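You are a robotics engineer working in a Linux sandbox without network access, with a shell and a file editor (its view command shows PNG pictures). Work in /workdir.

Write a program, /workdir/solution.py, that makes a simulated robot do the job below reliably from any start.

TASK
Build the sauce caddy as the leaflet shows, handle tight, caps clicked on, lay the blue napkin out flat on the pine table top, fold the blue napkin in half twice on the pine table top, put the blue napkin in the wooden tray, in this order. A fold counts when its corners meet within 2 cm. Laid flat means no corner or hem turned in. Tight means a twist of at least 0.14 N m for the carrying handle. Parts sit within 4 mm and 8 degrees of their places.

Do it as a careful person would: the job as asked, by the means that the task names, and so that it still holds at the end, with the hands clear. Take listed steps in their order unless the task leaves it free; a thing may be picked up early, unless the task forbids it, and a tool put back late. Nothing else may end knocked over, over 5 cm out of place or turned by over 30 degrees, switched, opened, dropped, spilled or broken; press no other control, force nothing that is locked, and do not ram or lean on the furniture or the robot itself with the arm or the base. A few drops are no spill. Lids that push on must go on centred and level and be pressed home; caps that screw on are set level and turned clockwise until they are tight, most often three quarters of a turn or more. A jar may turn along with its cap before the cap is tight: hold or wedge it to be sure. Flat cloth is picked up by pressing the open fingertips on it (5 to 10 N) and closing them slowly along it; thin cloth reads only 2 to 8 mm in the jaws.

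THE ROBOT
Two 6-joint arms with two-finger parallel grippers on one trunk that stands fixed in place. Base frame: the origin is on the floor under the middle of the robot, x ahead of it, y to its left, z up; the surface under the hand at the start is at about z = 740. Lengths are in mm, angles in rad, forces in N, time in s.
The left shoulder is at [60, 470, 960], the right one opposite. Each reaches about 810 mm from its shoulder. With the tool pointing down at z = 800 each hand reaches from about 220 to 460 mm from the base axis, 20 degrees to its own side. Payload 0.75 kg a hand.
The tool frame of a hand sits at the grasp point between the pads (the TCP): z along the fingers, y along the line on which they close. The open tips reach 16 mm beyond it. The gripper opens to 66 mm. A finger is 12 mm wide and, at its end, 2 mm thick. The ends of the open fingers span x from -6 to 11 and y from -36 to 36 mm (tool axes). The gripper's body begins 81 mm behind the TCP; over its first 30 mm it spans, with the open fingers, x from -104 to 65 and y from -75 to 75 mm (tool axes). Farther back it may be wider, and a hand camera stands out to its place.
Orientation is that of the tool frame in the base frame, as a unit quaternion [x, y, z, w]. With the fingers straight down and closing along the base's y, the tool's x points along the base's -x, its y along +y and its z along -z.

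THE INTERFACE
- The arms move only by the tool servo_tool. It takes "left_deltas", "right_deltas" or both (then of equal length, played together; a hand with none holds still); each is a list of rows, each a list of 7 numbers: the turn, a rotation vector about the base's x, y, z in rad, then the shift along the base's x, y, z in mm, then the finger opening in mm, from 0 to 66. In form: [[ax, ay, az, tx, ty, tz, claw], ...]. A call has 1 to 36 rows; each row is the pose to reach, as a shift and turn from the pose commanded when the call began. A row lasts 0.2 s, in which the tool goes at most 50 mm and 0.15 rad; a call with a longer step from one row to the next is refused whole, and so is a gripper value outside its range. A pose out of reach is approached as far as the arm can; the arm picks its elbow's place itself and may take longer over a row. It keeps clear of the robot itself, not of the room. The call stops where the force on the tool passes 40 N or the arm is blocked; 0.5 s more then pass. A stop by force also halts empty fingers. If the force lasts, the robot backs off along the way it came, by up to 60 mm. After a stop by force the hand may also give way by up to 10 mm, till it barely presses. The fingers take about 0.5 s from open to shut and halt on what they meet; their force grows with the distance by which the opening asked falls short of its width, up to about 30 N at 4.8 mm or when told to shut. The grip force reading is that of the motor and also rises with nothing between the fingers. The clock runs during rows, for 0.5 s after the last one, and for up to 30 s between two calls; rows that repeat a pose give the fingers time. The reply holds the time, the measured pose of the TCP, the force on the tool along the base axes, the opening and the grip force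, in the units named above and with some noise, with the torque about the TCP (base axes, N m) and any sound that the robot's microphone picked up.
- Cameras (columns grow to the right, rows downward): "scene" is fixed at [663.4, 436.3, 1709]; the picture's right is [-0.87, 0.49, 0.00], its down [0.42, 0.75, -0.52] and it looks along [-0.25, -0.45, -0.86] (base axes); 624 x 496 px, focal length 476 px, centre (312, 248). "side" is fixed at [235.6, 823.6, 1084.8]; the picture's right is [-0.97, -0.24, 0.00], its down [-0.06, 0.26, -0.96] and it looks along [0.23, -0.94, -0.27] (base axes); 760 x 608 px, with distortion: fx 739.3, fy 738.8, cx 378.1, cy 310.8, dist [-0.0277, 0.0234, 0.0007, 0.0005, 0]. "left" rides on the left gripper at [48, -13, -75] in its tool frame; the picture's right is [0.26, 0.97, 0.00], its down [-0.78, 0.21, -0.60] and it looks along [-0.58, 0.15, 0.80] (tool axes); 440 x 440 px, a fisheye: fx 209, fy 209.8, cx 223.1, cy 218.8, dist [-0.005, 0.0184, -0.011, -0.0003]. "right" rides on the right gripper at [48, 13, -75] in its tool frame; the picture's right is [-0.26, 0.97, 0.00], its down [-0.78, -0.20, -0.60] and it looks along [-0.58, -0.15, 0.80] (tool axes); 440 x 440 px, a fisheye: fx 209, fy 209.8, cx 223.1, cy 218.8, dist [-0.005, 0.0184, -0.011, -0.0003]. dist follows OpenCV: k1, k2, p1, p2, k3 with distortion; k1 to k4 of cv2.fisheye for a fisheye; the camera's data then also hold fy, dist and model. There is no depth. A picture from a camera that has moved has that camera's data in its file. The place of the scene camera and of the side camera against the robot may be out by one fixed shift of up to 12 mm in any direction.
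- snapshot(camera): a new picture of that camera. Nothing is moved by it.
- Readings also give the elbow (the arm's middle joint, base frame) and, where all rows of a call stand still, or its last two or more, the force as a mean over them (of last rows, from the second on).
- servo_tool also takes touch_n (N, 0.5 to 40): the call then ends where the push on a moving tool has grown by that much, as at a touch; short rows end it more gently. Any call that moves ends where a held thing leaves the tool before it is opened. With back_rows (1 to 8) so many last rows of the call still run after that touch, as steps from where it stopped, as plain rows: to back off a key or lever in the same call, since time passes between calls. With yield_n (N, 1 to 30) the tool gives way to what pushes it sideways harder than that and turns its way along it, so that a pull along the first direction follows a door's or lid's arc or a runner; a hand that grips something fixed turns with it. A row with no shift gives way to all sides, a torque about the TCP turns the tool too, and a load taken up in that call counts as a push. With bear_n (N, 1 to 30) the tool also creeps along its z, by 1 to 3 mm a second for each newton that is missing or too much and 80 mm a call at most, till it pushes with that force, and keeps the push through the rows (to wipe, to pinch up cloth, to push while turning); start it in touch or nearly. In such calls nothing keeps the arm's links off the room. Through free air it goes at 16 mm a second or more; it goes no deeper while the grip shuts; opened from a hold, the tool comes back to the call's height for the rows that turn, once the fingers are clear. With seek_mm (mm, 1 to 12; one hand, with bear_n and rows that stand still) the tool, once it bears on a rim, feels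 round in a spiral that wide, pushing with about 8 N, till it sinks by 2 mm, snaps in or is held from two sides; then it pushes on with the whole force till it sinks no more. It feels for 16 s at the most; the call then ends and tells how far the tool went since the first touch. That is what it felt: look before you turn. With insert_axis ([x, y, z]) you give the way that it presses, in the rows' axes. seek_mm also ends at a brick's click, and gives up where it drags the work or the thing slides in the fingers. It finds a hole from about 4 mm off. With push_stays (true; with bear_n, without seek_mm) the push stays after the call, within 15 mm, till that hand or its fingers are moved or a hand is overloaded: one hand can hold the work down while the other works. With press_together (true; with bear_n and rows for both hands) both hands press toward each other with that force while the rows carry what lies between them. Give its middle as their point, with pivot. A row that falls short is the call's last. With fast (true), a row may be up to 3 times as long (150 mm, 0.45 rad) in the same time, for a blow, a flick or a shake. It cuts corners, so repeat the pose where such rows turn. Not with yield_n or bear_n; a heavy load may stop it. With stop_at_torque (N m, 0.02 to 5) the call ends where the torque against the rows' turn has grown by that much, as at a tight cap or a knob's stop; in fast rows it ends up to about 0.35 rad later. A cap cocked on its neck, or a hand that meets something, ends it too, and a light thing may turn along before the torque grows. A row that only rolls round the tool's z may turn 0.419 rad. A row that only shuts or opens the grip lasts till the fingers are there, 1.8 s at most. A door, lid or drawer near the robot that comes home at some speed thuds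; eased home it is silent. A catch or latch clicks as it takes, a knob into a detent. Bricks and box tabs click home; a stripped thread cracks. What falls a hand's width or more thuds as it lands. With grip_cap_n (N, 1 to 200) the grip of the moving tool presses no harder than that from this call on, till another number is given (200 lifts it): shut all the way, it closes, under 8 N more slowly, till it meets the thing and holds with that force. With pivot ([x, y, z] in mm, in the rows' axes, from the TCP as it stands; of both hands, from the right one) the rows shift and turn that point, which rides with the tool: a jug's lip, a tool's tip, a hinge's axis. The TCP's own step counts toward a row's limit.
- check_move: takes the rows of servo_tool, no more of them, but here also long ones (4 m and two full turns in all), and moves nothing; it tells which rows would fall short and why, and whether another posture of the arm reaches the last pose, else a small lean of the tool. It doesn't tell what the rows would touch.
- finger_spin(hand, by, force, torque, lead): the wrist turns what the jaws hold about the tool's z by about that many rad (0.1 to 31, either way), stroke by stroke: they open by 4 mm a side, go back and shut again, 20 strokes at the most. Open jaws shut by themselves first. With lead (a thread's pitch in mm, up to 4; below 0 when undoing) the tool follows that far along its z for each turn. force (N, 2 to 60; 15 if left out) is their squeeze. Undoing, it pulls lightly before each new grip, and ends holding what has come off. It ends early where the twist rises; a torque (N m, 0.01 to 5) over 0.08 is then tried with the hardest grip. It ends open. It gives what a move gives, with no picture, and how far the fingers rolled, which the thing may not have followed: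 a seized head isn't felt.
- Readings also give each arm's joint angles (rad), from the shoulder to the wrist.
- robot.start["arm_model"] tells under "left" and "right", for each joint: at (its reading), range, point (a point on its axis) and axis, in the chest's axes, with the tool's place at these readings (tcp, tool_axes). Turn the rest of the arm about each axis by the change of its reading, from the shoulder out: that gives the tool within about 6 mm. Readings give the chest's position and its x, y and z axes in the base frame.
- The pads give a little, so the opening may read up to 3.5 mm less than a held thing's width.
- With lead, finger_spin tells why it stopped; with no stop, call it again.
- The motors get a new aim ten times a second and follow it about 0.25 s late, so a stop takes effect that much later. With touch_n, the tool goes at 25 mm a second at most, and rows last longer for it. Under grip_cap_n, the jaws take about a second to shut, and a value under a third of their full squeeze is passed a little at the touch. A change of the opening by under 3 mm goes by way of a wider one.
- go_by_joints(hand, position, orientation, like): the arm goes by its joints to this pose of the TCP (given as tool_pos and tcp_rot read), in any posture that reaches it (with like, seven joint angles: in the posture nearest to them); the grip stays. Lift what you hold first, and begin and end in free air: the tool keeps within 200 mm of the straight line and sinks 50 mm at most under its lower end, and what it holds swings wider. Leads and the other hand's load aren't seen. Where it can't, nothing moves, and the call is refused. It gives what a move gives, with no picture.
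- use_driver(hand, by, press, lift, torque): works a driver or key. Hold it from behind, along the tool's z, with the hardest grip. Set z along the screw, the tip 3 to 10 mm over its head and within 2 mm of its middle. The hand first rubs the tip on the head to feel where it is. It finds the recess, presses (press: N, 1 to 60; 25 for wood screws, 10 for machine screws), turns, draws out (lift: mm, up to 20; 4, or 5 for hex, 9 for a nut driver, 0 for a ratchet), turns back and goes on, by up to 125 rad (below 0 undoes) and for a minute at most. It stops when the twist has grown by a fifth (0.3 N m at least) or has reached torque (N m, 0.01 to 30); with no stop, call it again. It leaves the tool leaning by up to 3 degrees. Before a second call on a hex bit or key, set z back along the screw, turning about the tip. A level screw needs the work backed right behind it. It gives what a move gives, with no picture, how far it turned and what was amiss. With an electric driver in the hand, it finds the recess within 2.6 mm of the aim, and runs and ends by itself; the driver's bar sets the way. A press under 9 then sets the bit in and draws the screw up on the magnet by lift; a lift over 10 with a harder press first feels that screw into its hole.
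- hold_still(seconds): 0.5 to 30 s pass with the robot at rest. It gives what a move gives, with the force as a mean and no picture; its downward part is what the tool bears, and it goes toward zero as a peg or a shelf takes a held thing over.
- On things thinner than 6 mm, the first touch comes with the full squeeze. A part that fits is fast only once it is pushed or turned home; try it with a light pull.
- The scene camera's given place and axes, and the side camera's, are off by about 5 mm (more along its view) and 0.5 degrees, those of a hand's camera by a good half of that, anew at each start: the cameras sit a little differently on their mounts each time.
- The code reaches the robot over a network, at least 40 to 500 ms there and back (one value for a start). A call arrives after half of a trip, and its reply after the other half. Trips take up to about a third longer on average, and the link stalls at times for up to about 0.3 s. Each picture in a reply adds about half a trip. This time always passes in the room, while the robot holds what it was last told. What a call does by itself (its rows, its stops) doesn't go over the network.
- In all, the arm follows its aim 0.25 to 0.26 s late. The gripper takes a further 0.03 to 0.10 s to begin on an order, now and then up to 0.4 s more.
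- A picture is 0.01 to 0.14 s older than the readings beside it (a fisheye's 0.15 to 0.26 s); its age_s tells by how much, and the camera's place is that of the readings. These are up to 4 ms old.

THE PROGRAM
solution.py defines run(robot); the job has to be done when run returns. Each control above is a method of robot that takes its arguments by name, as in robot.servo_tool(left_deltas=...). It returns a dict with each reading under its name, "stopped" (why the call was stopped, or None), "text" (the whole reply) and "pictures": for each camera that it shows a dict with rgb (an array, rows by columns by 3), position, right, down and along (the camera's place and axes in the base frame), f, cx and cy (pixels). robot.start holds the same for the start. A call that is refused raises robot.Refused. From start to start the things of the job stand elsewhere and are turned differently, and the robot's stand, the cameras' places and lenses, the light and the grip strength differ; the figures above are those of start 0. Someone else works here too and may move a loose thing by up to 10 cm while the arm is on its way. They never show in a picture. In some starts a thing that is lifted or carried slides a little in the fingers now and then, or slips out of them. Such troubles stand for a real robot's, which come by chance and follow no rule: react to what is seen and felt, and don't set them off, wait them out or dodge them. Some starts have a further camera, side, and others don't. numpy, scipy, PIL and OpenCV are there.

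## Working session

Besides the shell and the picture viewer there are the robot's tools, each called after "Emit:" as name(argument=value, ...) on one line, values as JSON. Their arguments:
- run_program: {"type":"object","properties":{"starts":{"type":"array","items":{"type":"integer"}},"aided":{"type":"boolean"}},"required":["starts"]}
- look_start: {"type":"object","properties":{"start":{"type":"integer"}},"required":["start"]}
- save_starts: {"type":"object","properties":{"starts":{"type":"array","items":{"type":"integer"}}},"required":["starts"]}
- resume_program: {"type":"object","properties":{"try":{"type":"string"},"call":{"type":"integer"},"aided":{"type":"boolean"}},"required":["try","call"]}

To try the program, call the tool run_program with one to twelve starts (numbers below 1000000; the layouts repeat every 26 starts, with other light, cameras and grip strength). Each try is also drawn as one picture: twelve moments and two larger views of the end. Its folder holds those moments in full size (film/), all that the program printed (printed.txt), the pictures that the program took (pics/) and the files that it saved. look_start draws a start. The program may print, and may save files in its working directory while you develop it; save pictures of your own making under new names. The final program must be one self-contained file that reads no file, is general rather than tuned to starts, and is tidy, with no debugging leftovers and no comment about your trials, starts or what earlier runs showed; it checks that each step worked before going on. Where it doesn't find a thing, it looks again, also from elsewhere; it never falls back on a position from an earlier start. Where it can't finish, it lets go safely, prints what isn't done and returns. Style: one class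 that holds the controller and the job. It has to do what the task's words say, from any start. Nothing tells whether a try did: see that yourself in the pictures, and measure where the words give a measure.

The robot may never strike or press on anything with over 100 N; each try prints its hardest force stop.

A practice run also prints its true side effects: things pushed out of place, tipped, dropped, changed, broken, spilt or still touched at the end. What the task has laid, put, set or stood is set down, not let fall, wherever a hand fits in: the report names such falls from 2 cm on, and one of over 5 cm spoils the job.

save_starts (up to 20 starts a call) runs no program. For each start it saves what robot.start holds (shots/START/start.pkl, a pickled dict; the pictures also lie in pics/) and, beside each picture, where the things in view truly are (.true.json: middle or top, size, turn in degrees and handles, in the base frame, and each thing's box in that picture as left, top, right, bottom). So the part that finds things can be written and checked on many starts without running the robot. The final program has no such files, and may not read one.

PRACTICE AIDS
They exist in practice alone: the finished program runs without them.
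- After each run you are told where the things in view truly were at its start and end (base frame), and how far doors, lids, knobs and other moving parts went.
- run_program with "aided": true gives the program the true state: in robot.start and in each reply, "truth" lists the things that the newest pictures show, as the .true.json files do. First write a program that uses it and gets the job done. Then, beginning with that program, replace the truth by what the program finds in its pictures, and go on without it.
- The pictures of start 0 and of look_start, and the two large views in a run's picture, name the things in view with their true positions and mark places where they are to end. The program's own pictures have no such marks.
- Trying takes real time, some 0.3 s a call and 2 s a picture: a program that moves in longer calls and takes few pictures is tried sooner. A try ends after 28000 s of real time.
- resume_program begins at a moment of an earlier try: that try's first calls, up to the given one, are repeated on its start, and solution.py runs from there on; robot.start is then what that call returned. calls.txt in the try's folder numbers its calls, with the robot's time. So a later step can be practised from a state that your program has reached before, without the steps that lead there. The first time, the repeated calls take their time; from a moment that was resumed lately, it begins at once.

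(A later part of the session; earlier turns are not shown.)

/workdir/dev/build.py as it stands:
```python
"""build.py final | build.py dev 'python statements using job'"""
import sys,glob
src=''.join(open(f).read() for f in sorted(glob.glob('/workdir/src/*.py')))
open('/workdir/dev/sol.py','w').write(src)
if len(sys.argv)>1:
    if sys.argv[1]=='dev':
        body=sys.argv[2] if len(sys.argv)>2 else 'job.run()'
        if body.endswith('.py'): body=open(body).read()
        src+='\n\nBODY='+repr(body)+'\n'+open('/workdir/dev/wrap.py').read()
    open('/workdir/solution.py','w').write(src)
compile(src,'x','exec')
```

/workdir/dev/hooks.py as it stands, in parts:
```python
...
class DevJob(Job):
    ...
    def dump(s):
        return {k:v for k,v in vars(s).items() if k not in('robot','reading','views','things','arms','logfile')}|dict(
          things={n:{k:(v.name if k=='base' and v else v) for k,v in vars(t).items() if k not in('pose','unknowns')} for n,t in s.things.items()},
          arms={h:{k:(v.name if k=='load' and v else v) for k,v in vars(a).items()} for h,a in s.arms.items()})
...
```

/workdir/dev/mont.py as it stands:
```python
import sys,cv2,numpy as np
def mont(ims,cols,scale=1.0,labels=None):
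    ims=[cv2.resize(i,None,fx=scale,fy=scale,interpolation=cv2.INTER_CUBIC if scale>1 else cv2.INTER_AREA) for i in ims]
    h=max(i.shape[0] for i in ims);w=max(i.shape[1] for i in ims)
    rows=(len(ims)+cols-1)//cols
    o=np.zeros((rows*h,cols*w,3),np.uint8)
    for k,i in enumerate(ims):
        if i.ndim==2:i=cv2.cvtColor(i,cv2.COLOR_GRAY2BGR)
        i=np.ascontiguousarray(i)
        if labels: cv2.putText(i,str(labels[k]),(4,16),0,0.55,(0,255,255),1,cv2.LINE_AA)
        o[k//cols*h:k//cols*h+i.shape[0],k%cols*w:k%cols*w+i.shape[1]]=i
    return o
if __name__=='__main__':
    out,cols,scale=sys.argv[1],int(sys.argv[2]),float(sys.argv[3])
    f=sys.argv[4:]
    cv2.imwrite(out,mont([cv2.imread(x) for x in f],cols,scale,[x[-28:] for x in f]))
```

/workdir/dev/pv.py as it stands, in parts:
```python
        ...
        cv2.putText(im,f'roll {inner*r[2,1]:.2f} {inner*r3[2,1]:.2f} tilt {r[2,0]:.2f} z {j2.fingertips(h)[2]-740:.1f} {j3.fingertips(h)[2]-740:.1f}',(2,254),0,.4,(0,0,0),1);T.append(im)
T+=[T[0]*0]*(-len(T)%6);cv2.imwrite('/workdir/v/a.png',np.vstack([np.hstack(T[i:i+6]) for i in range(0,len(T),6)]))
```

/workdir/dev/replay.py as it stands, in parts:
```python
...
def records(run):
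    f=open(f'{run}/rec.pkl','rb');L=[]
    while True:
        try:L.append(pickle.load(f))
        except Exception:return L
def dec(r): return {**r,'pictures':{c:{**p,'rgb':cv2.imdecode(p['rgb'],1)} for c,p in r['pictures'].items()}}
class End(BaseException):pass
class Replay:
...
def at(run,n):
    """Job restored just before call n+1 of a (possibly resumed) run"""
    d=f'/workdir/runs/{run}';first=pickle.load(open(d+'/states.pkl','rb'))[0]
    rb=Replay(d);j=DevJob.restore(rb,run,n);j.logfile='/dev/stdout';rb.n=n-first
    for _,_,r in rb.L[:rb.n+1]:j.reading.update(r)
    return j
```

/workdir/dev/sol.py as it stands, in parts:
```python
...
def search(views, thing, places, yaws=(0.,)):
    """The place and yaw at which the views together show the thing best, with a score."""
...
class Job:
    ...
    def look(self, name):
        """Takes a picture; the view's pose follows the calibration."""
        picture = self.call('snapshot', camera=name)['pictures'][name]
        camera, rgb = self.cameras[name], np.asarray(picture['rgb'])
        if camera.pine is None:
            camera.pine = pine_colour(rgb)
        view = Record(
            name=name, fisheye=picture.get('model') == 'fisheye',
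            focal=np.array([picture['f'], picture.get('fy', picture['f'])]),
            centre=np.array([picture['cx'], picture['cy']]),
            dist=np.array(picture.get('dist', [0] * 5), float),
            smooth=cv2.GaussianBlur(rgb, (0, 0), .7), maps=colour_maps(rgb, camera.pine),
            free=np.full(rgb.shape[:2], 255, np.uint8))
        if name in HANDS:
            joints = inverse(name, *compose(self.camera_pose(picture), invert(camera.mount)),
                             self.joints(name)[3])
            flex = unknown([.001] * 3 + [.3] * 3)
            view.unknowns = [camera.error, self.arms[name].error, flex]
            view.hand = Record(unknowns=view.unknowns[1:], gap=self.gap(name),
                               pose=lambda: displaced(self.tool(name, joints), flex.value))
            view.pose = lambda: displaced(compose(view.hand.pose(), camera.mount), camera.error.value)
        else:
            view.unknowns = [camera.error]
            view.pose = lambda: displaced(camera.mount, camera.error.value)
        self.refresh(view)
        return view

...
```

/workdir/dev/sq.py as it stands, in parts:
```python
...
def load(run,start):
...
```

```bash
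cd /workdir/dev; sed -i "s/if k not in('robot','reading','views','things','arms','logfile')}/if k not in('robot','reading','views','things','arms','logfile') and not callable(v)}/" hooks.py; python3 build.py dev t.py
cat > smoke.py <<'E'
"""smoke.py RUN : plays solution.py against a recorded run till they part"""
import sys,os,runpy,tempfile
from replay import *
d=tempfile.mkdtemp();rb=Replay('/workdir/runs/'+sys.argv[1],int(sys.argv[2]) if len(sys.argv)>2 else None);os.chdir(d)
try:runpy.run_path('/workdir/solution.py')['run'](rb)
except End as e:print('parted at',e)
if os.path.exists('log.txt'):print(''.join(open('log.txt').readlines()[-4:]))
E
time python3 smoke.py 053_start8
```

```text
parted at (30, 'servo_tool')
27 t38 VAR A
27 t38 > pick (right,handle,0.00)

real	0m17.679s
user	0m17.551s
sys	0m0.110s
```

Emit:
run_program(starts=[8,34,60,86,112,138,164,190,216,242,268,294], aided=true)

```text
start 8: the program ran to its end; ended at 821 s after 516 calls; force stops 0; side effects: none; picture: runs/056_start8/film.png
truly, at the start (base frame, mm): sauce caddy middle [387.0, 189.0, 760.0], turned 14.0 degrees; red squeeze bottle middle [521.0, 262.0, 787.0], turned -5.0 degrees; yellow squeeze bottle middle [565.0, 385.0, 787.0], turned -21.0 degrees; green squeeze bottle middle [473.0, 333.0, 787.0], turned -176.0 degrees; salt shaker middle [587.0, -340.0, 778.0], turned 22.0 degrees; carrying handle middle [523.0, -261.0, 811.0], turned -173.0 degrees; red nozzle cap middle [544.0, 456.0, 756.0], turned 23.0 degrees; yellow nozzle cap middle [427.0, 426.0, 756.0], turned -20.0 degrees; green nozzle cap middle [573.0, -16.0, 756.0], turned -116.0 degrees; blue napkin middle [447.0, -52.0, 761.0], its own corners [[450.0, -18.0, 741.0], [419.0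, -131.0, 742.0], [411.0, -1.0, 741.0], [507.0, 41.0, 740.0]], 19% lying open; pine table top top [590.0, 0.0, 740.0], turned 90.0 degrees; tray top [377.0, -354.0, 745.0], turned -91.0 degrees; wooden tray middle [377.0, -354.0, 751.0], turned -91.0 degrees
truly, at the end (base frame, mm): sauce caddy middle [382.0, 199.0, 760.0], turned 12.0 degrees; red squeeze bottle middle [521.0, 262.0, 787.0], turned -5.0 degrees; yellow squeeze bottle middle [565.0, 385.0, 787.0], turned -21.0 degrees; green squeeze bottle middle [473.0, 333.0, 787.0], turned -176.0 degrees; salt shaker middle [587.0, -340.0, 778.0], turned 22.0 degrees; carrying handle middle [428.0, -626.0, 811.0], turned 141.0 degrees; red nozzle cap middle [544.0, 456.0, 756.0], turned 23.0 degrees; yellow nozzle cap middle [427.0, 426.0, 756.0], turned -20.0 degrees; green nozzle cap middle [556.0, -628.0, 756.0], turned -95.0 degrees; blue napkin middle [377.0, -371.0, 751.0], its own corners [[282.0, -306.0, 747.0], [416.0, -385.0, 747.0], [326.0, -317.0, 753.0], [316.0, -280.0, 746.0]], 26% lying open; pine table top top [590.0, 0.0, 740.0], turned 90.0 degrees; tray top [377.0, -354.0, 745.0], turned -91.0 degrees; wooden tray middle [377.0, -354.0, 751.0], turned -91.0 degrees

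start 34: the program ran to its end; ended at 626 s after 409 calls; force stops 0; side effects: none; picture: runs/056_start34/film.png
truly, at the start (base frame, mm): sauce caddy middle [387.0, 189.0, 760.0], turned 14.0 degrees; red squeeze bottle middle [521.0, 262.0, 787.0], turned -5.0 degrees; yellow squeeze bottle middle [565.0, 385.0, 787.0], turned -21.0 degrees; green squeeze bottle middle [473.0, 333.0, 787.0], turned -176.0 degrees; salt shaker middle [587.0, -340.0, 778.0], turned 22.0 degrees; carrying handle middle [523.0, -261.0, 811.0], turned -173.0 degrees; red nozzle cap middle [544.0, 456.0, 756.0], turned 23.0 degrees; yellow nozzle cap middle [427.0, 426.0, 756.0], turned -20.0 degrees; green nozzle cap middle [573.0, -16.0, 756.0], turned -116.0 degrees; blue napkin middle [447.0, -52.0, 761.0], its own corners [[450.0, -18.0, 741.0], [419.0, -131.0, 742.0], [411.0, -1.0, 741.0], [507.0, 41.0, 740.0]], 19% lying open; pine table top top [590.0, 0.0, 740.0], turned 90.0 degrees; tray top [377.0, -354.0, 745.0], turned -91.0 degrees; wooden tray middle [377.0, -354.0, 751.0], turned -91.0 degrees; leaflet middle [765.0, 45.0, 873.0], turned -82.0 degrees
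truly, at the end (base frame, mm): sauce caddy middle [380.0, 198.0, 760.0], turned 13.0 degrees; red squeeze bottle middle [521.0, 262.0, 787.0], turned -5.0 degrees; yellow squeeze bottle middle [565.0, 385.0, 787.0], turned -21.0 degrees; green squeeze bottle middle [473.0, 333.0, 787.0], turned -176.0 degrees; salt shaker middle [587.0, -340.0, 778.0], turned 22.0 degrees; carrying handle middle [429.0, -624.0, 811.0], turned 140.0 degrees; red nozzle cap middle [544.0, 456.0, 756.0], turned 23.0 degrees; yellow nozzle cap middle [427.0, 426.0, 756.0], turned -20.0 degrees; green nozzle cap middle [558.0, -626.0, 756.0], turned 114.0 degrees; blue napkin middle [365.0, -366.0, 749.0], its own corners [[300.0, -285.0, 749.0], [312.0, -322.0, 760.0], [302.0, -293.0, 746.0], [311.0, -310.0, 750.0]], 25% lying open; pine table top top [590.0, 0.0, 740.0], turned 90.0 degrees; tray top [377.0, -354.0, 745.0], turned -91.0 degrees; wooden tray middle [377.0, -354.0, 751.0], turned -91.0 degrees

start 60: the program ran to its end; ended at 595 s after 356 calls; force stops 0; side effects: none; picture: runs/056_start60/film.png
truly, at the start (base frame, mm): sauce caddy middle [387.0, 189.0, 760.0], turned 14.0 degrees; red squeeze bottle middle [521.0, 262.0, 787.0], turned -5.0 degrees; yellow squeeze bottle middle [565.0, 385.0, 787.0], turned -21.0 degrees; green squeeze bottle middle [473.0, 333.0, 787.0], turned -176.0 degrees; salt shaker middle [587.0, -340.0, 778.0], turned 22.0 degrees; carrying handle middle [523.0, -261.0, 811.0], turned -173.0 degrees; red nozzle cap middle [544.0, 456.0, 756.0], turned 23.0 degrees; yellow nozzle cap middle [427.0, 426.0, 756.0], turned -20.0 degrees; green nozzle cap middle [573.0, -16.0, 756.0], turned -116.0 degrees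; blue napkin middle [447.0, -52.0, 761.0], its own corners [[450.0, -18.0, 741.0], [419.0, -131.0, 742.0], [411.0, -1.0, 741.0], [507.0, 41.0, 740.0]], 19% lying open; pine table top top [590.0, 0.0, 740.0], turned 90.0 degrees; tray top [377.0, -354.0, 745.0], turned -91.0 degrees; wooden tray middle [377.0, -354.0, 751.0], turned -91.0 degrees
truly, at the end (base frame, mm): sauce caddy middle [376.0, 214.0, 760.0], turned 7.0 degrees; red squeeze bottle middle [521.0, 262.0, 787.0], turned -5.0 degrees; yellow squeeze bottle middle [565.0, 385.0, 787.0], turned -21.0 degrees; green squeeze bottle middle [473.0, 333.0, 787.0], turned -176.0 degrees; salt shaker middle [587.0, -340.0, 778.0], turned 22.0 degrees; carrying handle middle [429.0, -625.0, 811.0], turned 141.0 degrees; red nozzle cap middle [544.0, 456.0, 756.0], turned 23.0 degrees; yellow nozzle cap middle [427.0, 426.0, 756.0], turned -20.0 degrees; green nozzle cap middle [556.0, -629.0, 756.0], turned -99.0 degrees; blue napkin middle [385.0, -356.0, 750.0], its own corners [[365.0, -250.0, 746.0], [337.0, -314.0, 767.0], [319.0, -280.0, 750.0], [327.0, -291.0, 756.0]], 28% lying open; pine table top top [590.0, 0.0, 740.0], turned 90.0 degrees; tray top [377.0, -354.0, 745.0], turned -91.0 degrees; wooden tray middle [377.0, -354.0, 751.0], turned -91.0 degrees

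start 86: the program ran to its end; ended at 624 s after 325 calls; force stops 0; side effects: none; picture: runs/056_start86/film.png
truly, at the start (base frame, mm): sauce caddy middle [387.0, 189.0, 760.0], turned 14.0 degrees; red squeeze bottle middle [521.0, 262.0, 787.0], turned -5.0 degrees; yellow squeeze bottle middle [565.0, 385.0, 787.0], turned -21.0 degrees; green squeeze bottle middle [473.0, 333.0, 787.0], turned -176.0 degrees; salt shaker middle [587.0, -340.0, 778.0], turned 22.0 degrees; carrying handle middle [523.0, -261.0, 811.0], turned -173.0 degrees; red nozzle cap middle [544.0, 456.0, 756.0], turned 23.0 degrees; yellow nozzle cap middle [427.0, 426.0, 756.0], turned -20.0 degrees; green nozzle cap middle [573.0, -16.0, 756.0], turned -116.0 degrees; blue napkin middle [447.0, -52.0, 761.0], its own corners [[450.0, -18.0, 741.0], [419.0, -131.0, 742.0], [411.0, -1.0, 741.0], [507.0, 41.0, 740.0]], 19% lying open; pine table top top [590.0, 0.0, 740.0], turned 90.0 degrees; tray top [377.0, -354.0, 745.0], turned -91.0 degrees; wooden tray middle [377.0, -354.0, 751.0], turned -91.0 degrees
truly, at the end (base frame, mm): sauce caddy middle [387.0, 189.0, 760.0], turned 14.0 degrees; red squeeze bottle middle [521.0, 262.0, 787.0], turned -5.0 degrees; yellow squeeze bottle middle [565.0, 385.0, 787.0], turned -21.0 degrees; green squeeze bottle middle [473.0, 333.0, 787.0], turned -176.0 degrees; salt shaker middle [587.0, -340.0, 778.0], turned 22.0 degrees; carrying handle middle [430.0, -625.0, 811.0], turned 141.0 degrees; red nozzle cap middle [544.0, 456.0, 756.0], turned 23.0 degrees; yellow nozzle cap middle [427.0, 426.0, 756.0], turned -20.0 degrees; green nozzle cap middle [556.0, -628.0, 756.0], turned -98.0 degrees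; blue napkin middle [372.0, -359.0, 748.0], its own corners [[313.0, -281.0, 746.0], [316.0, -285.0, 747.0], [307.0, -283.0, 759.0], [308.0, -301.0, 761.0]], 26% lying open; pine table top top [590.0, 0.0, 740.0], turned 90.0 degrees; tray top [377.0, -354.0, 745.0], turned -91.0 degrees; wooden tray middle [377.0, -354.0, 751.0], turned -91.0 degrees

start 112: the program ran to its end; ended at 827 s after 476 calls; force stops 0; side effects: none; picture: runs/056_start112/film.png
truly, at the start (base frame, mm): sauce caddy middle [387.0, 189.0, 760.0], turned 14.0 degrees; red squeeze bottle middle [521.0, 262.0, 787.0], turned -5.0 degrees; yellow squeeze bottle middle [565.0, 385.0, 787.0], turned -21.0 degrees; green squeeze bottle middle [473.0, 333.0, 787.0], turned -176.0 degrees; salt shaker middle [587.0, -340.0, 778.0], turned 22.0 degrees; carrying handle middle [523.0, -261.0, 811.0], turned -173.0 degrees; red nozzle cap middle [544.0, 456.0, 756.0], turned 23.0 degrees; yellow nozzle cap middle [427.0, 426.0, 756.0], turned -20.0 degrees; green nozzle cap middle [573.0, -16.0, 756.0], turned -116.0 degrees; blue napkin middle [447.0, -52.0, 761.0], its own corners [[450.0, -18.0, 741.0], [419.0, -131.0, 742.0], [411.0, -1.0, 741.0], [507.0, 41.0, 740.0]], 19% lying open; pine table top top [590.0, 0.0, 740.0], turned 90.0 degrees; tray top [377.0, -354.0, 745.0], turned -91.0 degrees; wooden tray middle [377.0, -354.0, 751.0], turned -91.0 degrees
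truly, at the end (base frame, mm): sauce caddy middle [378.0, 206.0, 760.0], turned 9.0 degrees; red squeeze bottle middle [521.0, 262.0, 787.0], turned -5.0 degrees; yellow squeeze bottle middle [565.0, 385.0, 787.0], turned -21.0 degrees; green squeeze bottle middle [473.0, 333.0, 787.0], turned -176.0 degrees; salt shaker middle [587.0, -340.0, 778.0], turned 22.0 degrees; carrying handle middle [429.0, -626.0, 811.0], turned 141.0 degrees; red nozzle cap middle [544.0, 456.0, 756.0], turned 23.0 degrees; yellow nozzle cap middle [427.0, 426.0, 756.0], turned -20.0 degrees; green nozzle cap middle [555.0, -626.0, 756.0], turned -99.0 degrees; blue napkin middle [363.0, -377.0, 750.0], its own corners [[296.0, -372.0, 761.0], [292.0, -359.0, 753.0], [290.0, -321.0, 748.0], [303.0, -336.0, 746.0]], 21% lying open; pine table top top [590.0, 0.0, 740.0], turned 90.0 degrees; tray top [377.0, -354.0, 745.0], turned -91.0 degrees; wooden tray middle [377.0, -354.0, 751.0], turned -91.0 degrees

start 138: the program ran to its end; ended at 859 s after 488 calls; force stops 0; side effects: none; picture: runs/056_start138/film.png
truly, at the start (base frame, mm): sauce caddy middle [387.0, 189.0, 760.0], turned 14.0 degrees; red squeeze bottle middle [521.0, 262.0, 787.0], turned -5.0 degrees; yellow squeeze bottle middle [565.0, 385.0, 787.0], turned -21.0 degrees; green squeeze bottle middle [473.0, 333.0, 787.0], turned -176.0 degrees; salt shaker middle [587.0, -340.0, 778.0], turned 22.0 degrees; carrying handle middle [523.0, -261.0, 811.0], turned -173.0 degrees; red nozzle cap middle [544.0, 456.0, 756.0], turned 23.0 degrees; yellow nozzle cap middle [427.0, 426.0, 756.0], turned -20.0 degrees; green nozzle cap middle [573.0, -16.0, 756.0], turned -116.0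 degrees; blue napkin middle [447.0, -52.0, 761.0], its own corners [[450.0, -18.0, 741.0], [419.0, -131.0, 742.0], [411.0, -1.0, 741.0], [507.0, 41.0, 740.0]], 19% lying open; pine table top top [590.0, 0.0, 740.0], turned 90.0 degrees; tray top [377.0, -354.0, 745.0], turned -91.0 degrees; wooden tray middle [377.0, -354.0, 751.0], turned -91.0 degrees
truly, at the end (base frame, mm): sauce caddy middle [387.0, 189.0, 760.0], turned 14.0 degrees; red squeeze bottle middle [521.0, 262.0, 787.0], turned -5.0 degrees; yellow squeeze bottle middle [565.0, 385.0, 787.0], turned -21.0 degrees; green squeeze bottle middle [473.0, 333.0, 787.0], turned -176.0 degrees; salt shaker middle [587.0, -340.0, 778.0], turned 22.0 degrees; carrying handle middle [428.0, -625.0, 811.0], turned 141.0 degrees; yellow nozzle cap middle [427.0, 426.0, 756.0], turned -20.0 degrees; green nozzle cap middle [556.0, -627.0, 756.0], turned -100.0 degrees; blue napkin middle [407.0, -92.0, 742.0], its own corners [[268.0, 55.0, 742.0], [531.0, -2.0, 741.0], [545.0, -240.0, 741.0], [273.0, -215.0, 741.0]], 95% lying open; pine table top top [590.0, 0.0, 740.0], turned 90.0 degrees; tray top [377.0, -354.0, 745.0], turned -91.0 degrees; wooden tray middle [377.0, -354.0, 751.0], turned -91.0 degrees; leaflet middle [765.0, 45.0, 873.0], turned -82.0 degrees
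KeyError: 'time'

start 164: the program ran to its end; ended at 751 s after 467 calls; force stops 0; side effects: none; picture: runs/056_start164/film.png
truly, at the start (base frame, mm): sauce caddy middle [387.0, 189.0, 760.0], turned 14.0 degrees; red squeeze bottle middle [521.0, 262.0, 787.0], turned -5.0 degrees; yellow squeeze bottle middle [565.0, 385.0, 787.0], turned -21.0 degrees; green squeeze bottle middle [473.0, 333.0, 787.0], turned -176.0 degrees; salt shaker middle [587.0, -340.0, 778.0], turned 22.0 degrees; carrying handle middle [523.0, -261.0, 811.0], turned -173.0 degrees; red nozzle cap middle [544.0, 456.0, 756.0], turned 23.0 degrees; yellow nozzle cap middle [427.0, 426.0, 756.0], turned -20.0 degrees; green nozzle cap middle [573.0, -16.0, 756.0], turned -116.0 degrees; blue napkin middle [447.0, -52.0, 761.0], its own corners [[450.0, -18.0, 741.0], [419.0, -131.0, 742.0], [411.0, -1.0, 741.0], [507.0, 41.0, 740.0]], 19% lying open; pine table top top [590.0, 0.0, 740.0], turned 90.0 degrees; tray top [377.0, -354.0, 745.0], turned -91.0 degrees; wooden tray middle [377.0, -354.0, 751.0], turned -91.0 degrees
truly, at the end (base frame, mm): sauce caddy middle [387.0, 189.0, 760.0], turned 14.0 degrees; red squeeze bottle middle [521.0, 262.0, 787.0], turned -5.0 degrees; yellow squeeze bottle middle [565.0, 385.0, 787.0], turned -21.0 degrees; green squeeze bottle middle [473.0, 333.0, 787.0], turned -176.0 degrees; salt shaker middle [587.0, -340.0, 778.0], turned 22.0 degrees; carrying handle middle [430.0, -625.0, 811.0], turned 141.0 degrees; red nozzle cap middle [544.0, 456.0, 756.0], turned 23.0 degrees; yellow nozzle cap middle [427.0, 426.0, 756.0], turned -20.0 degrees; green nozzle cap middle [556.0, -627.0, 756.0], turned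 -100.0 degrees; blue napkin middle [374.0, -374.0, 750.0], its own corners [[302.0, -304.0, 751.0], [329.0, -306.0, 746.0], [327.0, -309.0, 746.0], [320.0, -281.0, 753.0]], 29% lying open; pine table top top [590.0, 0.0, 740.0], turned 90.0 degrees; tray top [377.0, -354.0, 745.0], turned -91.0 degrees; wooden tray middle [377.0, -354.0, 751.0], turned -91.0 degrees

start 190: the program ran to its end; ended at 853 s after 492 calls; force stops 0; side effects: none; picture: runs/056_start190/film.png
truly, at the start (base frame, mm): sauce caddy middle [387.0, 189.0, 760.0], turned 14.0 degrees; red squeeze bottle middle [521.0, 262.0, 787.0], turned -5.0 degrees; yellow squeeze bottle middle [565.0, 385.0, 787.0], turned -21.0 degrees; green squeeze bottle middle [473.0, 333.0, 787.0], turned -176.0 degrees; salt shaker middle [587.0, -340.0, 778.0], turned 22.0 degrees; carrying handle middle [523.0, -261.0, 811.0], turned -173.0 degrees; red nozzle cap middle [544.0, 456.0, 756.0], turned 23.0 degrees; yellow nozzle cap middle [427.0, 426.0, 756.0], turned -20.0 degrees; green nozzle cap middle [573.0, -16.0, 756.0], turned -116.0 degrees; blue napkin middle [447.0, -52.0, 761.0], its own corners [[450.0, -18.0, 741.0], [419.0, -131.0, 742.0], [411.0, -1.0, 741.0], [507.0, 41.0, 740.0]], 19% lying open; pine table top top [590.0, 0.0, 740.0], turned 90.0 degrees; tray top [377.0, -354.0, 745.0], turned -91.0 degrees; wooden tray middle [377.0, -354.0, 751.0], turned -91.0 degrees; leaflet middle [765.0, 45.0, 873.0], turned -82.0 degrees
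truly, at the end (base frame, mm): sauce caddy middle [379.0, 208.0, 760.0], turned 14.0 degrees; red squeeze bottle middle [521.0, 262.0, 787.0], turned -5.0 degrees; yellow squeeze bottle middle [565.0, 385.0, 787.0], turned -21.0 degrees; green squeeze bottle middle [473.0, 333.0, 787.0], turned -176.0 degrees; salt shaker middle [587.0, -340.0, 778.0], turned 22.0 degrees; carrying handle middle [429.0, -626.0, 811.0], turned 141.0 degrees; red nozzle cap middle [544.0, 456.0, 756.0], turned 23.0 degrees; yellow nozzle cap middle [427.0, 426.0, 756.0], turned -20.0 degrees; green nozzle cap middle [555.0, -628.0, 756.0], turned -100.0 degrees; blue napkin middle [411.0, -65.0, 742.0], its own corners [[558.0, -206.0, 741.0], [269.0, -204.0, 748.0], [268.0, 79.0, 751.0], [551.0, 82.0, 741.0]], 97% lying open; pine table top top [590.0, 0.0, 740.0], turned 90.0 degrees; tray top [377.0, -354.0, 745.0], turned -91.0 degrees; wooden tray middle [377.0, -354.0, 751.0], turned -91.0 degrees; leaflet middle [765.0, 45.0, 873.0], turned -82.0 degrees
KeyError: 'time'

start 216: the program ran to its end; ended at 842 s after 460 calls; force stops 0; side effects: none; picture: runs/056_start216/film.png
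truly, at the start (base frame, mm): sauce caddy middle [387.0, 189.0, 760.0], turned 14.0 degrees; red squeeze bottle middle [521.0, 262.0, 787.0], turned -5.0 degrees; yellow squeeze bottle middle [565.0, 385.0, 787.0], turned -21.0 degrees; green squeeze bottle middle [473.0, 333.0, 787.0], turned -176.0 degrees; salt shaker middle [587.0, -340.0, 778.0], turned 22.0 degrees; carrying handle middle [523.0, -261.0, 811.0], turned -173.0 degrees; red nozzle cap middle [544.0, 456.0, 756.0], turned 23.0 degrees; yellow nozzle cap middle [427.0, 426.0, 756.0], turned -20.0 degrees; green nozzle cap middle [573.0, -16.0, 756.0], turned -116.0 degrees; blue napkin middle [447.0, -52.0, 761.0], its own corners [[450.0, -18.0, 741.0], [419.0, -131.0, 742.0], [411.0, -1.0, 741.0], [507.0, 41.0, 740.0]], 19% lying open; pine table top top [590.0, 0.0, 740.0], turned 90.0 degrees; tray top [377.0, -354.0, 745.0], turned -91.0 degrees; wooden tray middle [377.0, -354.0, 751.0], turned -91.0 degrees
truly, at the end (base frame, mm): sauce caddy middle [391.0, 193.0, 760.0], turned 15.0 degrees; red squeeze bottle middle [521.0, 262.0, 787.0], turned -5.0 degrees; yellow squeeze bottle middle [565.0, 385.0, 787.0], turned -21.0 degrees; green squeeze bottle middle [473.0, 333.0, 787.0], turned -176.0 degrees; salt shaker middle [587.0, -340.0, 778.0], turned 22.0 degrees; carrying handle middle [429.0, -625.0, 811.0], turned 141.0 degrees; yellow nozzle cap middle [427.0, 426.0, 756.0], turned -20.0 degrees; green nozzle cap middle [554.0, -627.0, 756.0], turned -99.0 degrees; blue napkin middle [418.0, -51.0, 742.0], its own corners [[265.0, -183.0, 744.0], [545.0, -191.0, 741.0], [569.0, 87.0, 741.0], [284.0, 93.0, 759.0]], 97% lying open; pine table top top [590.0, 0.0, 740.0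], turned 90.0 degrees; tray top [377.0, -354.0, 745.0], turned -91.0 degrees; wooden tray middle [377.0, -354.0, 751.0], turned -91.0 degrees; leaflet middle [765.0, 45.0, 873.0], turned -82.0 degrees
KeyError: 'time'

start 242: the program ran to its end; ended at 609 s after 294 calls; force stops 0; side effects: none; picture: runs/056_start242/film.png
truly, at the start (base frame, mm): sauce caddy middle [387.0, 189.0, 760.0], turned 14.0 degrees; red squeeze bottle middle [521.0, 262.0, 787.0], turned -5.0 degrees; yellow squeeze bottle middle [565.0, 385.0, 787.0], turned -21.0 degrees; green squeeze bottle middle [473.0, 333.0, 787.0], turned -176.0 degrees; salt shaker middle [587.0, -340.0, 778.0], turned 22.0 degrees; carrying handle middle [523.0, -261.0, 811.0], turned -173.0 degrees; red nozzle cap middle [544.0, 456.0, 756.0], turned 23.0 degrees; yellow nozzle cap middle [427.0, 426.0, 756.0], turned -20.0 degrees; green nozzle cap middle [573.0, -16.0, 756.0], turned -116.0 degrees; blue napkin middle [447.0, -52.0, 761.0], its own corners [[450.0, -18.0, 741.0], [419.0, -131.0, 742.0], [411.0, -1.0, 741.0], [507.0, 41.0, 740.0]], 19% lying open; pine table top top [590.0, 0.0, 740.0], turned 90.0 degrees; tray top [377.0, -354.0, 745.0], turned -91.0 degrees; wooden tray middle [377.0, -354.0, 751.0], turned -91.0 degrees
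truly, at the end (base frame, mm): sauce caddy middle [388.0, 188.0, 760.0], turned 15.0 degrees; red squeeze bottle middle [521.0, 262.0, 787.0], turned -5.0 degrees; yellow squeeze bottle middle [565.0, 385.0, 787.0], turned -21.0 degrees; green squeeze bottle middle [473.0, 333.0, 787.0], turned -176.0 degrees; salt shaker middle [587.0, -340.0, 778.0], turned 22.0 degrees; carrying handle middle [432.0, -625.0, 811.0], turned 141.0 degrees; red nozzle cap middle [544.0, 456.0, 756.0], turned 23.0 degrees; yellow nozzle cap middle [427.0, 426.0, 756.0], turned -20.0 degrees; green nozzle cap middle [556.0, -627.0, 756.0], turned -96.0 degrees; blue napkin middle [389.0, -364.0, 750.0], its own corners [[335.0, -317.0, 754.0], [405.0, -291.0, 750.0], [358.0, -292.0, 750.0], [313.0, -297.0, 748.0]], 24% lying open; pine table top top [590.0, 0.0, 740.0], turned 90.0 degrees; tray top [377.0, -354.0, 745.0], turned -91.0 degrees; wooden tray middle [377.0, -354.0, 751.0], turned -91.0 degrees

start 268: the program ran to its end; ended at 833 s after 526 calls; force stops 0; side effects: none; picture: runs/056_start268/film.png
truly, at the start (base frame, mm): sauce caddy middle [387.0, 189.0, 760.0], turned 14.0 degrees; red squeeze bottle middle [521.0, 262.0, 787.0], turned -5.0 degrees; yellow squeeze bottle middle [565.0, 385.0, 787.0], turned -21.0 degrees; green squeeze bottle middle [473.0, 333.0, 787.0], turned -176.0 degrees; salt shaker middle [587.0, -340.0, 778.0], turned 22.0 degrees; carrying handle middle [523.0, -261.0, 811.0], turned -173.0 degrees; red nozzle cap middle [544.0, 456.0, 756.0], turned 23.0 degrees; yellow nozzle cap middle [427.0, 426.0, 756.0], turned -20.0 degrees; green nozzle cap middle [573.0, -16.0, 756.0], turned -116.0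 degrees; blue napkin middle [447.0, -52.0, 761.0], its own corners [[450.0, -18.0, 741.0], [419.0, -131.0, 742.0], [411.0, -1.0, 741.0], [507.0, 41.0, 740.0]], 19% lying open; pine table top top [590.0, 0.0, 740.0], turned 90.0 degrees; tray top [377.0, -354.0, 745.0], turned -91.0 degrees; wooden tray middle [377.0, -354.0, 751.0], turned -91.0 degrees
truly, at the end (base frame, mm): sauce caddy middle [388.0, 189.0, 760.0], turned 15.0 degrees; red squeeze bottle middle [521.0, 262.0, 787.0], turned -5.0 degrees; yellow squeeze bottle middle [565.0, 385.0, 787.0], turned -21.0 degrees; green squeeze bottle middle [473.0, 333.0, 787.0], turned -176.0 degrees; salt shaker middle [587.0, -340.0, 778.0], turned 22.0 degrees; carrying handle middle [430.0, -625.0, 811.0], turned 141.0 degrees; red nozzle cap middle [544.0, 456.0, 756.0], turned 23.0 degrees; yellow nozzle cap middle [427.0, 426.0, 756.0], turned -20.0 degrees; green nozzle cap middle [556.0, -627.0, 756.0], turned -99.0 degrees; blue napkin middle [329.0, -36.0, 743.0], its own corners [[302.0, -185.0, 750.0], [276.0, -182.0, 743.0], [268.0, 101.0, 741.0], [308.0, 95.0, 749.0]], 42% lying open; pine table top top [590.0, 0.0, 740.0], turned 90.0 degrees; tray top [377.0, -354.0, 745.0], turned -91.0 degrees; wooden tray middle [377.0, -354.0, 751.0], turned -91.0 degrees
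KeyError: 'time'

start 294: the program ran to its end; ended at 823 s after 484 calls; force stops 0; side effects: none; picture: runs/056_start294/film.png
truly, at the start (base frame, mm): sauce caddy middle [387.0, 189.0, 760.0], turned 14.0 degrees; red squeeze bottle middle [521.0, 262.0, 787.0], turned -5.0 degrees; yellow squeeze bottle middle [565.0, 385.0, 787.0], turned -21.0 degrees; green squeeze bottle middle [473.0, 333.0, 787.0], turned -176.0 degrees; salt shaker middle [587.0, -340.0, 778.0], turned 22.0 degrees; carrying handle middle [523.0, -261.0, 811.0], turned -173.0 degrees; red nozzle cap middle [544.0, 456.0, 756.0], turned 23.0 degrees; yellow nozzle cap middle [427.0, 426.0, 756.0], turned -20.0 degrees; green nozzle cap middle [573.0, -16.0, 756.0], turned -116.0 degrees; blue napkin middle [447.0, -52.0, 761.0], its own corners [[450.0, -18.0, 741.0], [419.0, -131.0, 742.0], [411.0, -1.0, 741.0], [507.0, 41.0, 740.0]], 19% lying open; pine table top top [590.0, 0.0, 740.0], turned 90.0 degrees; tray top [377.0, -354.0, 745.0], turned -91.0 degrees; wooden tray middle [377.0, -354.0, 751.0], turned -91.0 degrees
truly, at the end (base frame, mm): sauce caddy middle [377.0, 202.0, 760.0], turned 15.0 degrees; red squeeze bottle middle [521.0, 262.0, 787.0], turned -5.0 degrees; yellow squeeze bottle middle [565.0, 385.0, 787.0], turned -21.0 degrees; green squeeze bottle middle [473.0, 333.0, 787.0], turned -176.0 degrees; salt shaker middle [587.0, -340.0, 778.0], turned 22.0 degrees; carrying handle middle [430.0, -627.0, 811.0], turned 141.0 degrees; red nozzle cap middle [544.0, 456.0, 756.0], turned 23.0 degrees; yellow nozzle cap middle [427.0, 426.0, 756.0], turned -20.0 degrees; green nozzle cap middle [555.0, -628.0, 756.0], turned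 -98.0 degrees; blue napkin middle [417.0, -69.0, 742.0], its own corners [[557.0, 74.0, 747.0], [521.0, -171.0, 741.0], [284.0, -165.0, 741.0], [286.0, 63.0, 741.0]], 94% lying open; pine table top top [590.0, 0.0, 740.0], turned 90.0 degrees; tray top [377.0, -354.0, 745.0], turned -91.0 degrees; wooden tray middle [377.0, -354.0, 751.0], turned -91.0 degrees; leaflet middle [765.0, 45.0, 873.0], turned -82.0 degrees
KeyError: 'time'
```

```bash
cd /workdir/dev; cat st.py; python3 st.py 056
```

```text
"""st.py run: one line per start with the flatten attempts"""
import sys,glob,re
for d in sorted(glob.glob(f'/workdir/runs/{int(sys.argv[1]):03d}_start*'),key=lambda d:int(d.split('start')[1])):
    s=open(d+'/log.txt').read();s=s[s.find('BUILT') if 'BUILT' in s else 0:];o=[]
    for l in s.split('\n'):
        if m:=re.search(r'NAP (\w+).* open (\d+) \S+ (.*)',l):o.append(m[2])
        elif '= pinch False' in l:o.append('p!(%s,%s)'%tuple(round(float(x)) for x in l.split()[-2:]))
        elif '> trail' in l:o.append('T')
        elif '= trail False' in l or '= spread False' in l or '= fold False' in l:o.append('!')
        elif m:=re.search(r'> spread \((-?)',l):o.append('S'+(m[1] or '+'))
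        elif 'stroked' in l:o.append('~')
        elif m:=re.search(r'STEP (\w+)',l):o.append('['+m[1]+']')
        elif 'out of reach' in l:o.append('r')
        elif 'passed its limit' in l:o.append('F')
        elif 'blocked' in l:o.append('B')
    print(*re.findall(r'VAR (\S+)',open(d+'/log.txt').read())[:1],d.split('start')[1]+':',' '.join(o))
A 8: 19 T 24 S+ 61 p!(0,0) 62 S- 99 [fold_across] p!(0,2) ! 98 [fold_across] 51 [fold_along] 52 r r 26 26 T 20 T 29 S+ 44 S- 97 [fold_across] 46 [fold_along] 46 r r r 25 [tray] 26
B 34: 19 T 25 S+ 64 p!(0,0) 64 p!(0,2) 65 p!(0,1) 65 p!(0,1) 66 p!(0,1) 67 S- 98 [fold_across] 50 [fold_along] 50 r r r 26 26 [tray] 25
A 60: 19 T 25 p!(0,2) 27 S+ 62 p!(0,0) 65 p!(0,1) 66 S- 97 [fold_across] 52 [fold_along] 51 24 24 [tray] 28
B 86: 19 T 26 S- 77 S+ 95 S+ 97 [fold_across] p!(0,2) ! 97 [fold_across] 50 [fold_along] 50 26 26 [tray] 26
A 112: 19 T 25 S+ 52 p!(0,2) 54 S+ 58 S+ 59 p!(0,1) 60 p!(0,1) 61 S- 99 [fold_across] p!(0,1) ! 98 [fold_across] p!(0,1) ! 99 [fold_across] 51 [fold_along] 51 21 21 [tray] 21
B 138: 19 T 26 T 26 p!(0,2) 26 T 25 T 28 p!(0,2) 29 S- 56 p!(1,0) 57 S- 60 p!(2,0) 62 S- 58 p!(2,0) 60 S- 67 S+ 94 S+ 95
A 164: 19 T 27 S+ 50 S- 82 p!(0,2) 82 S+ 96 p!(0,2) 95 S+ 96 S+ 99 [fold_across] p!(0,2) ! 99 [fold_across] 51 [fold_along] 51 p!(0,2) ! 49 [fold_along] 26 26 [tray] 29
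B 190: 19 T 27 S- 38 S+ 59 r S+ 83 S- 96 [fold_across] 46 [fold_along] 46 r r r r 25 25 T 21 T 27 p!(1,0) 28 T 39 p!(0,66) 39 S- 69 S+ 97
A 216: 19 T 25 S+ 50 S- 99 [fold_across] 44 [fold_along] 45 22 22 T 20 p!(66,0) 21 T 45 S+ 86 S+ 88 S- 97 p!(2,0) 97 S+ 97
B 242: 19 T 27 T 25 S+ 53 S- 97 [fold_across] 43 [fold_along] 42 22 22 [tray] 24
A 268: 19 T 27 S- 52 p!(0,2) 54 p!(0,2) 54 S+ 96 p!(2,0) 95 r p!(2,0) 95 S+ 97 S- 97 p!(2,0) 96 S+ 97 p!(2,0) 95 S+ 96 S- 99 [fold_across] p!(0,2) ! 97 [fold_across] 42
B 294: 19 T 26 S+ 70 p!(0,0) 71 p!(2,0) 71 p!(2,0) 71 S- ! T 34 S+ 95 p!(2,0) 94 S- 98 S+ 97 r p!(0,1) 97 r r S+ 88 r S+ 93 p!(0,2) 94
```

```bash
cd /workdir/dev; cat > pq.py <<'E'
import sys,glob,re,collections
st=collections.defaultdict(lambda:[0,0]);F=[]
for d in sorted(glob.glob(f'/workdir/runs/{int(sys.argv[1]):03d}_start*'),key=lambda d:int(d.split('start')[1])):
    aim={};step='flat'
    for l in open(d+'/log.txt'):
        if m:=re.search(r'STEP (\w+)',l):step=m[1]
        if '> lay_flat' in l or 'PAIR' in l:step='flat'
        if m:=re.search(r'^(\d+) .*AIM (\w+) .* (\S+) dip (\S+)',l):aim[m[2]]=(int(m[1]),m[4],m[3])
        if '= pinch ' in l:
            g=dict(zip(('left','right'),map(float,l.split()[-2:])))
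            for h,(n,dip,sh) in aim.items():
                ok=g[h]>.7
                for k in (dip,step,h):st[k][0]+=not ok;st[k][1]+=1
                if not ok:F.append(f"{d.split('start')[1]}:{n}:{h[0]}:{dip}:{step[-4:]}")
            aim={}
print(dict(st));print(' '.join(F))
E
python3 pq.py 56; ./lg 056 34 95 125 | cut -c1-200; ls ../runs/056_start34/pics | sed -n 30,50p
```

```text
{'0.0': [15, 86], 'flat': [38, 192], 'left': [29, 132], '0.07': [17, 93], 'right': [17, 123], '0.03': [14, 76], 'fold_across': [6, 34], 'fold_along': [2, 29]}
8:125:r:0.07:flat 8:126:l:0.07:flat 8:184:l:0.03:ross 34:126:r:0.07:flat 34:127:l:0.03:flat 34:155:l:0.0:flat 34:184:l:0.07:flat 34:213:l:0.03:flat 34:242:l:0.03:flat 60:93:l:0.03:flat 60:157:r:0.0:flat 60:158:l:0.03:flat 60:186:l:0.07:flat 86:187:l:0.07:ross 112:126:l:0.07:flat 112:220:l:0.03:flat 112:250:l:0.03:flat 112:310:l:0.03:ross 112:338:l:0.07:ross 138:113:l:0.03:flat 138:187:l:0.0:flat 138:246:r:0.0:flat 138:307:r:0.0:flat 138:366:r:0.0:flat 164:155:l:0.0:flat 164:213:l:0.0:flat 164:305:l:0.03:ross 164:379:l:0.0:long 190:355:r:0.0:flat 190:406:l:0.0:flat 216:266:r:0.03:long 216:402:r:0.0:flat 268:122:l:0.07:flat 268:148:l:0.07:flat 268:206:r:0.0:flat 268:232:r:0.07:flat 268:322:r:0.07:flat 268:379:r:0.07:flat 268:469:l:0.0:ross 294:125:r:0.07:flat 294:126:l:0.03:flat 294:153:r:0.07:flat 294:180:r:0.03:flat 294:280:r:0.07:flat 294:371:l:0.0:flat 294:461:l:0.07:flat
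019_left.png
020_right.json
020_right.png
023_left.json
023_left.png
024_right.json
024_right.png
026_left.json
026_left.png
027_right.json
027_right.png
030_left.json
030_left.png
031_right.json
031_right.png
035_right.json
035_right.png
037_right.json
037_right.png
042_right.json
042_right.pngawk: fatal: cannot open file `/workdir/runs/046_start34/log.txt' for reading: No such file or directory
```

```bash
cd /workdir/dev; cat lg; sed -i 's/printf %03d \$1/printf %03d $((10#$1))/' lg; cat > mp.py <<'E'
"""mp.py run start:n:h ... : hover + mid-pinch pictures of a hand"""
from replay import *
run=sys.argv[1];rows=[]
for a in sys.argv[2:]:
    s,n,h=a.split(':')[:3];n=int(n);h={'l':'left','r':'right'}[h]
    d=f'/workdir/runs/{int(run):03d}_start{s}';L=records(d);first=pickle.load(open(d+'/states.pkl','rb'))[0];ims=[]
    for i in range(n-first,n-first+25):
        name,k,r=L[i]
        if name=='snapshot' and h in r['pictures'] and len(ims)<4:
            im=dec(r)['pictures'][h]['rgb'][...,::-1][125:265,150:300] if ims else dec(r)['pictures'][h]['rgb'][...,::-1][90:258,135:315]
            im=cv2.resize(im,(375,350),interpolation=cv2.INTER_CUBIC);im=(255*(im/255)**.7).astype(np.uint8)
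            cv2.putText(im,f'{a} {i+first} g{r[h+"_finger_gap"]}',(3,14),0,.45,(0,0,255));ims.append(im)
    rows.append(np.hstack(ims+[0*ims[0]]*(4-len(ims))))
cv2.imwrite('/workdir/v/a.png',np.vstack(rows))
E
python3 mp.py 56 34:155:l 34:184:l 8:184:l 268:232:r
```

```text
#!/bin/bash
# lg run start from to
awk -v a=${3:-0} -v b=${4:-99999} '($1+0>=a && $1+0<=b) || $1+0==0' /workdir/runs/$(printf %03d $1)_start$2/log.txt | sed -E 's/ gaps .*//; s/  +/ /g; s/\[ /[/g; s/ \]/]/g; s/\.0([],])/\1/g; s/the force on the tool changed by as much.*/touch/; s/stopped in row/row/; s/axis \[-?0\. -?0\.\] //; s/servo_tool //' | cut -c1-${W:-200}Traceback (most recent call last):
  File "/workdir/dev/mp.py", line 12, in <module>
    cv2.putText(im,f'{a} {i+first} g{r[h+"_finger_gap"]}',(3,14),0,.45,(0,0,255));ims.append(im)
                                     ~^^^^^^^^^^^^^^^^^
KeyError: 'left_finger_gap'
```

View /workdir/v/a.png

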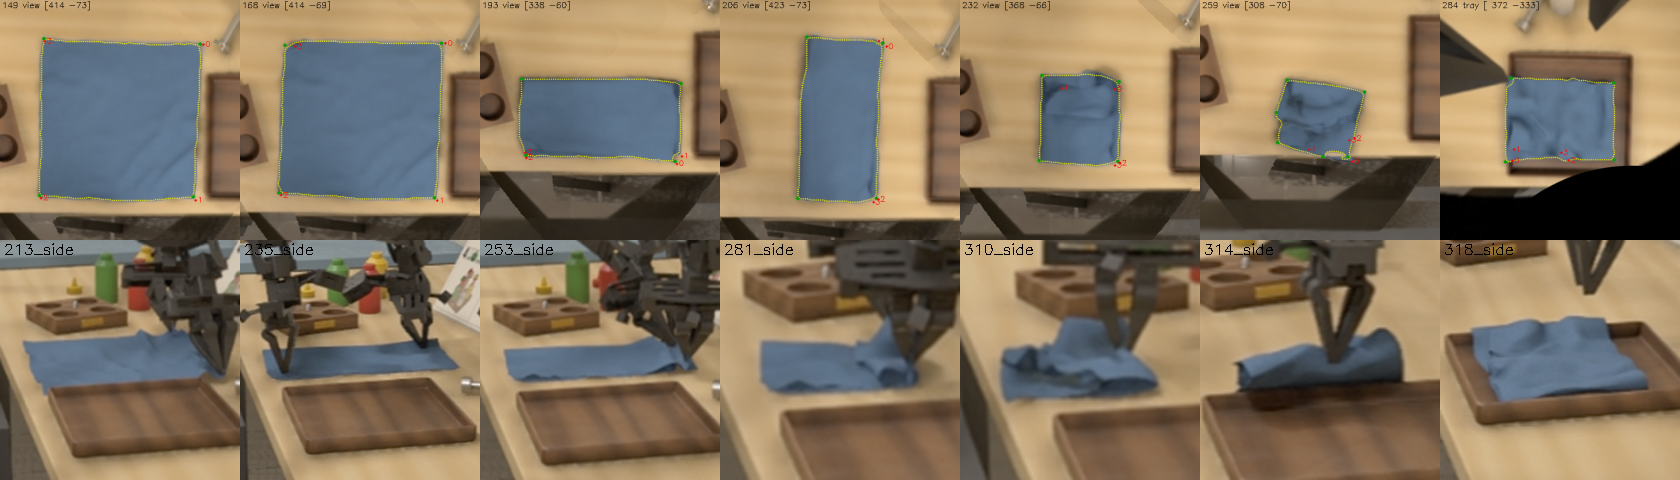

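```bash
cd /workdir/dev; sed -i 's/ g{r\[h+"_finger_gap"\]}//' mp.py; python3 mp.py 56 34:155:l 34:184:l 8:184:l 268:232:r
```

```text
(no output)
```

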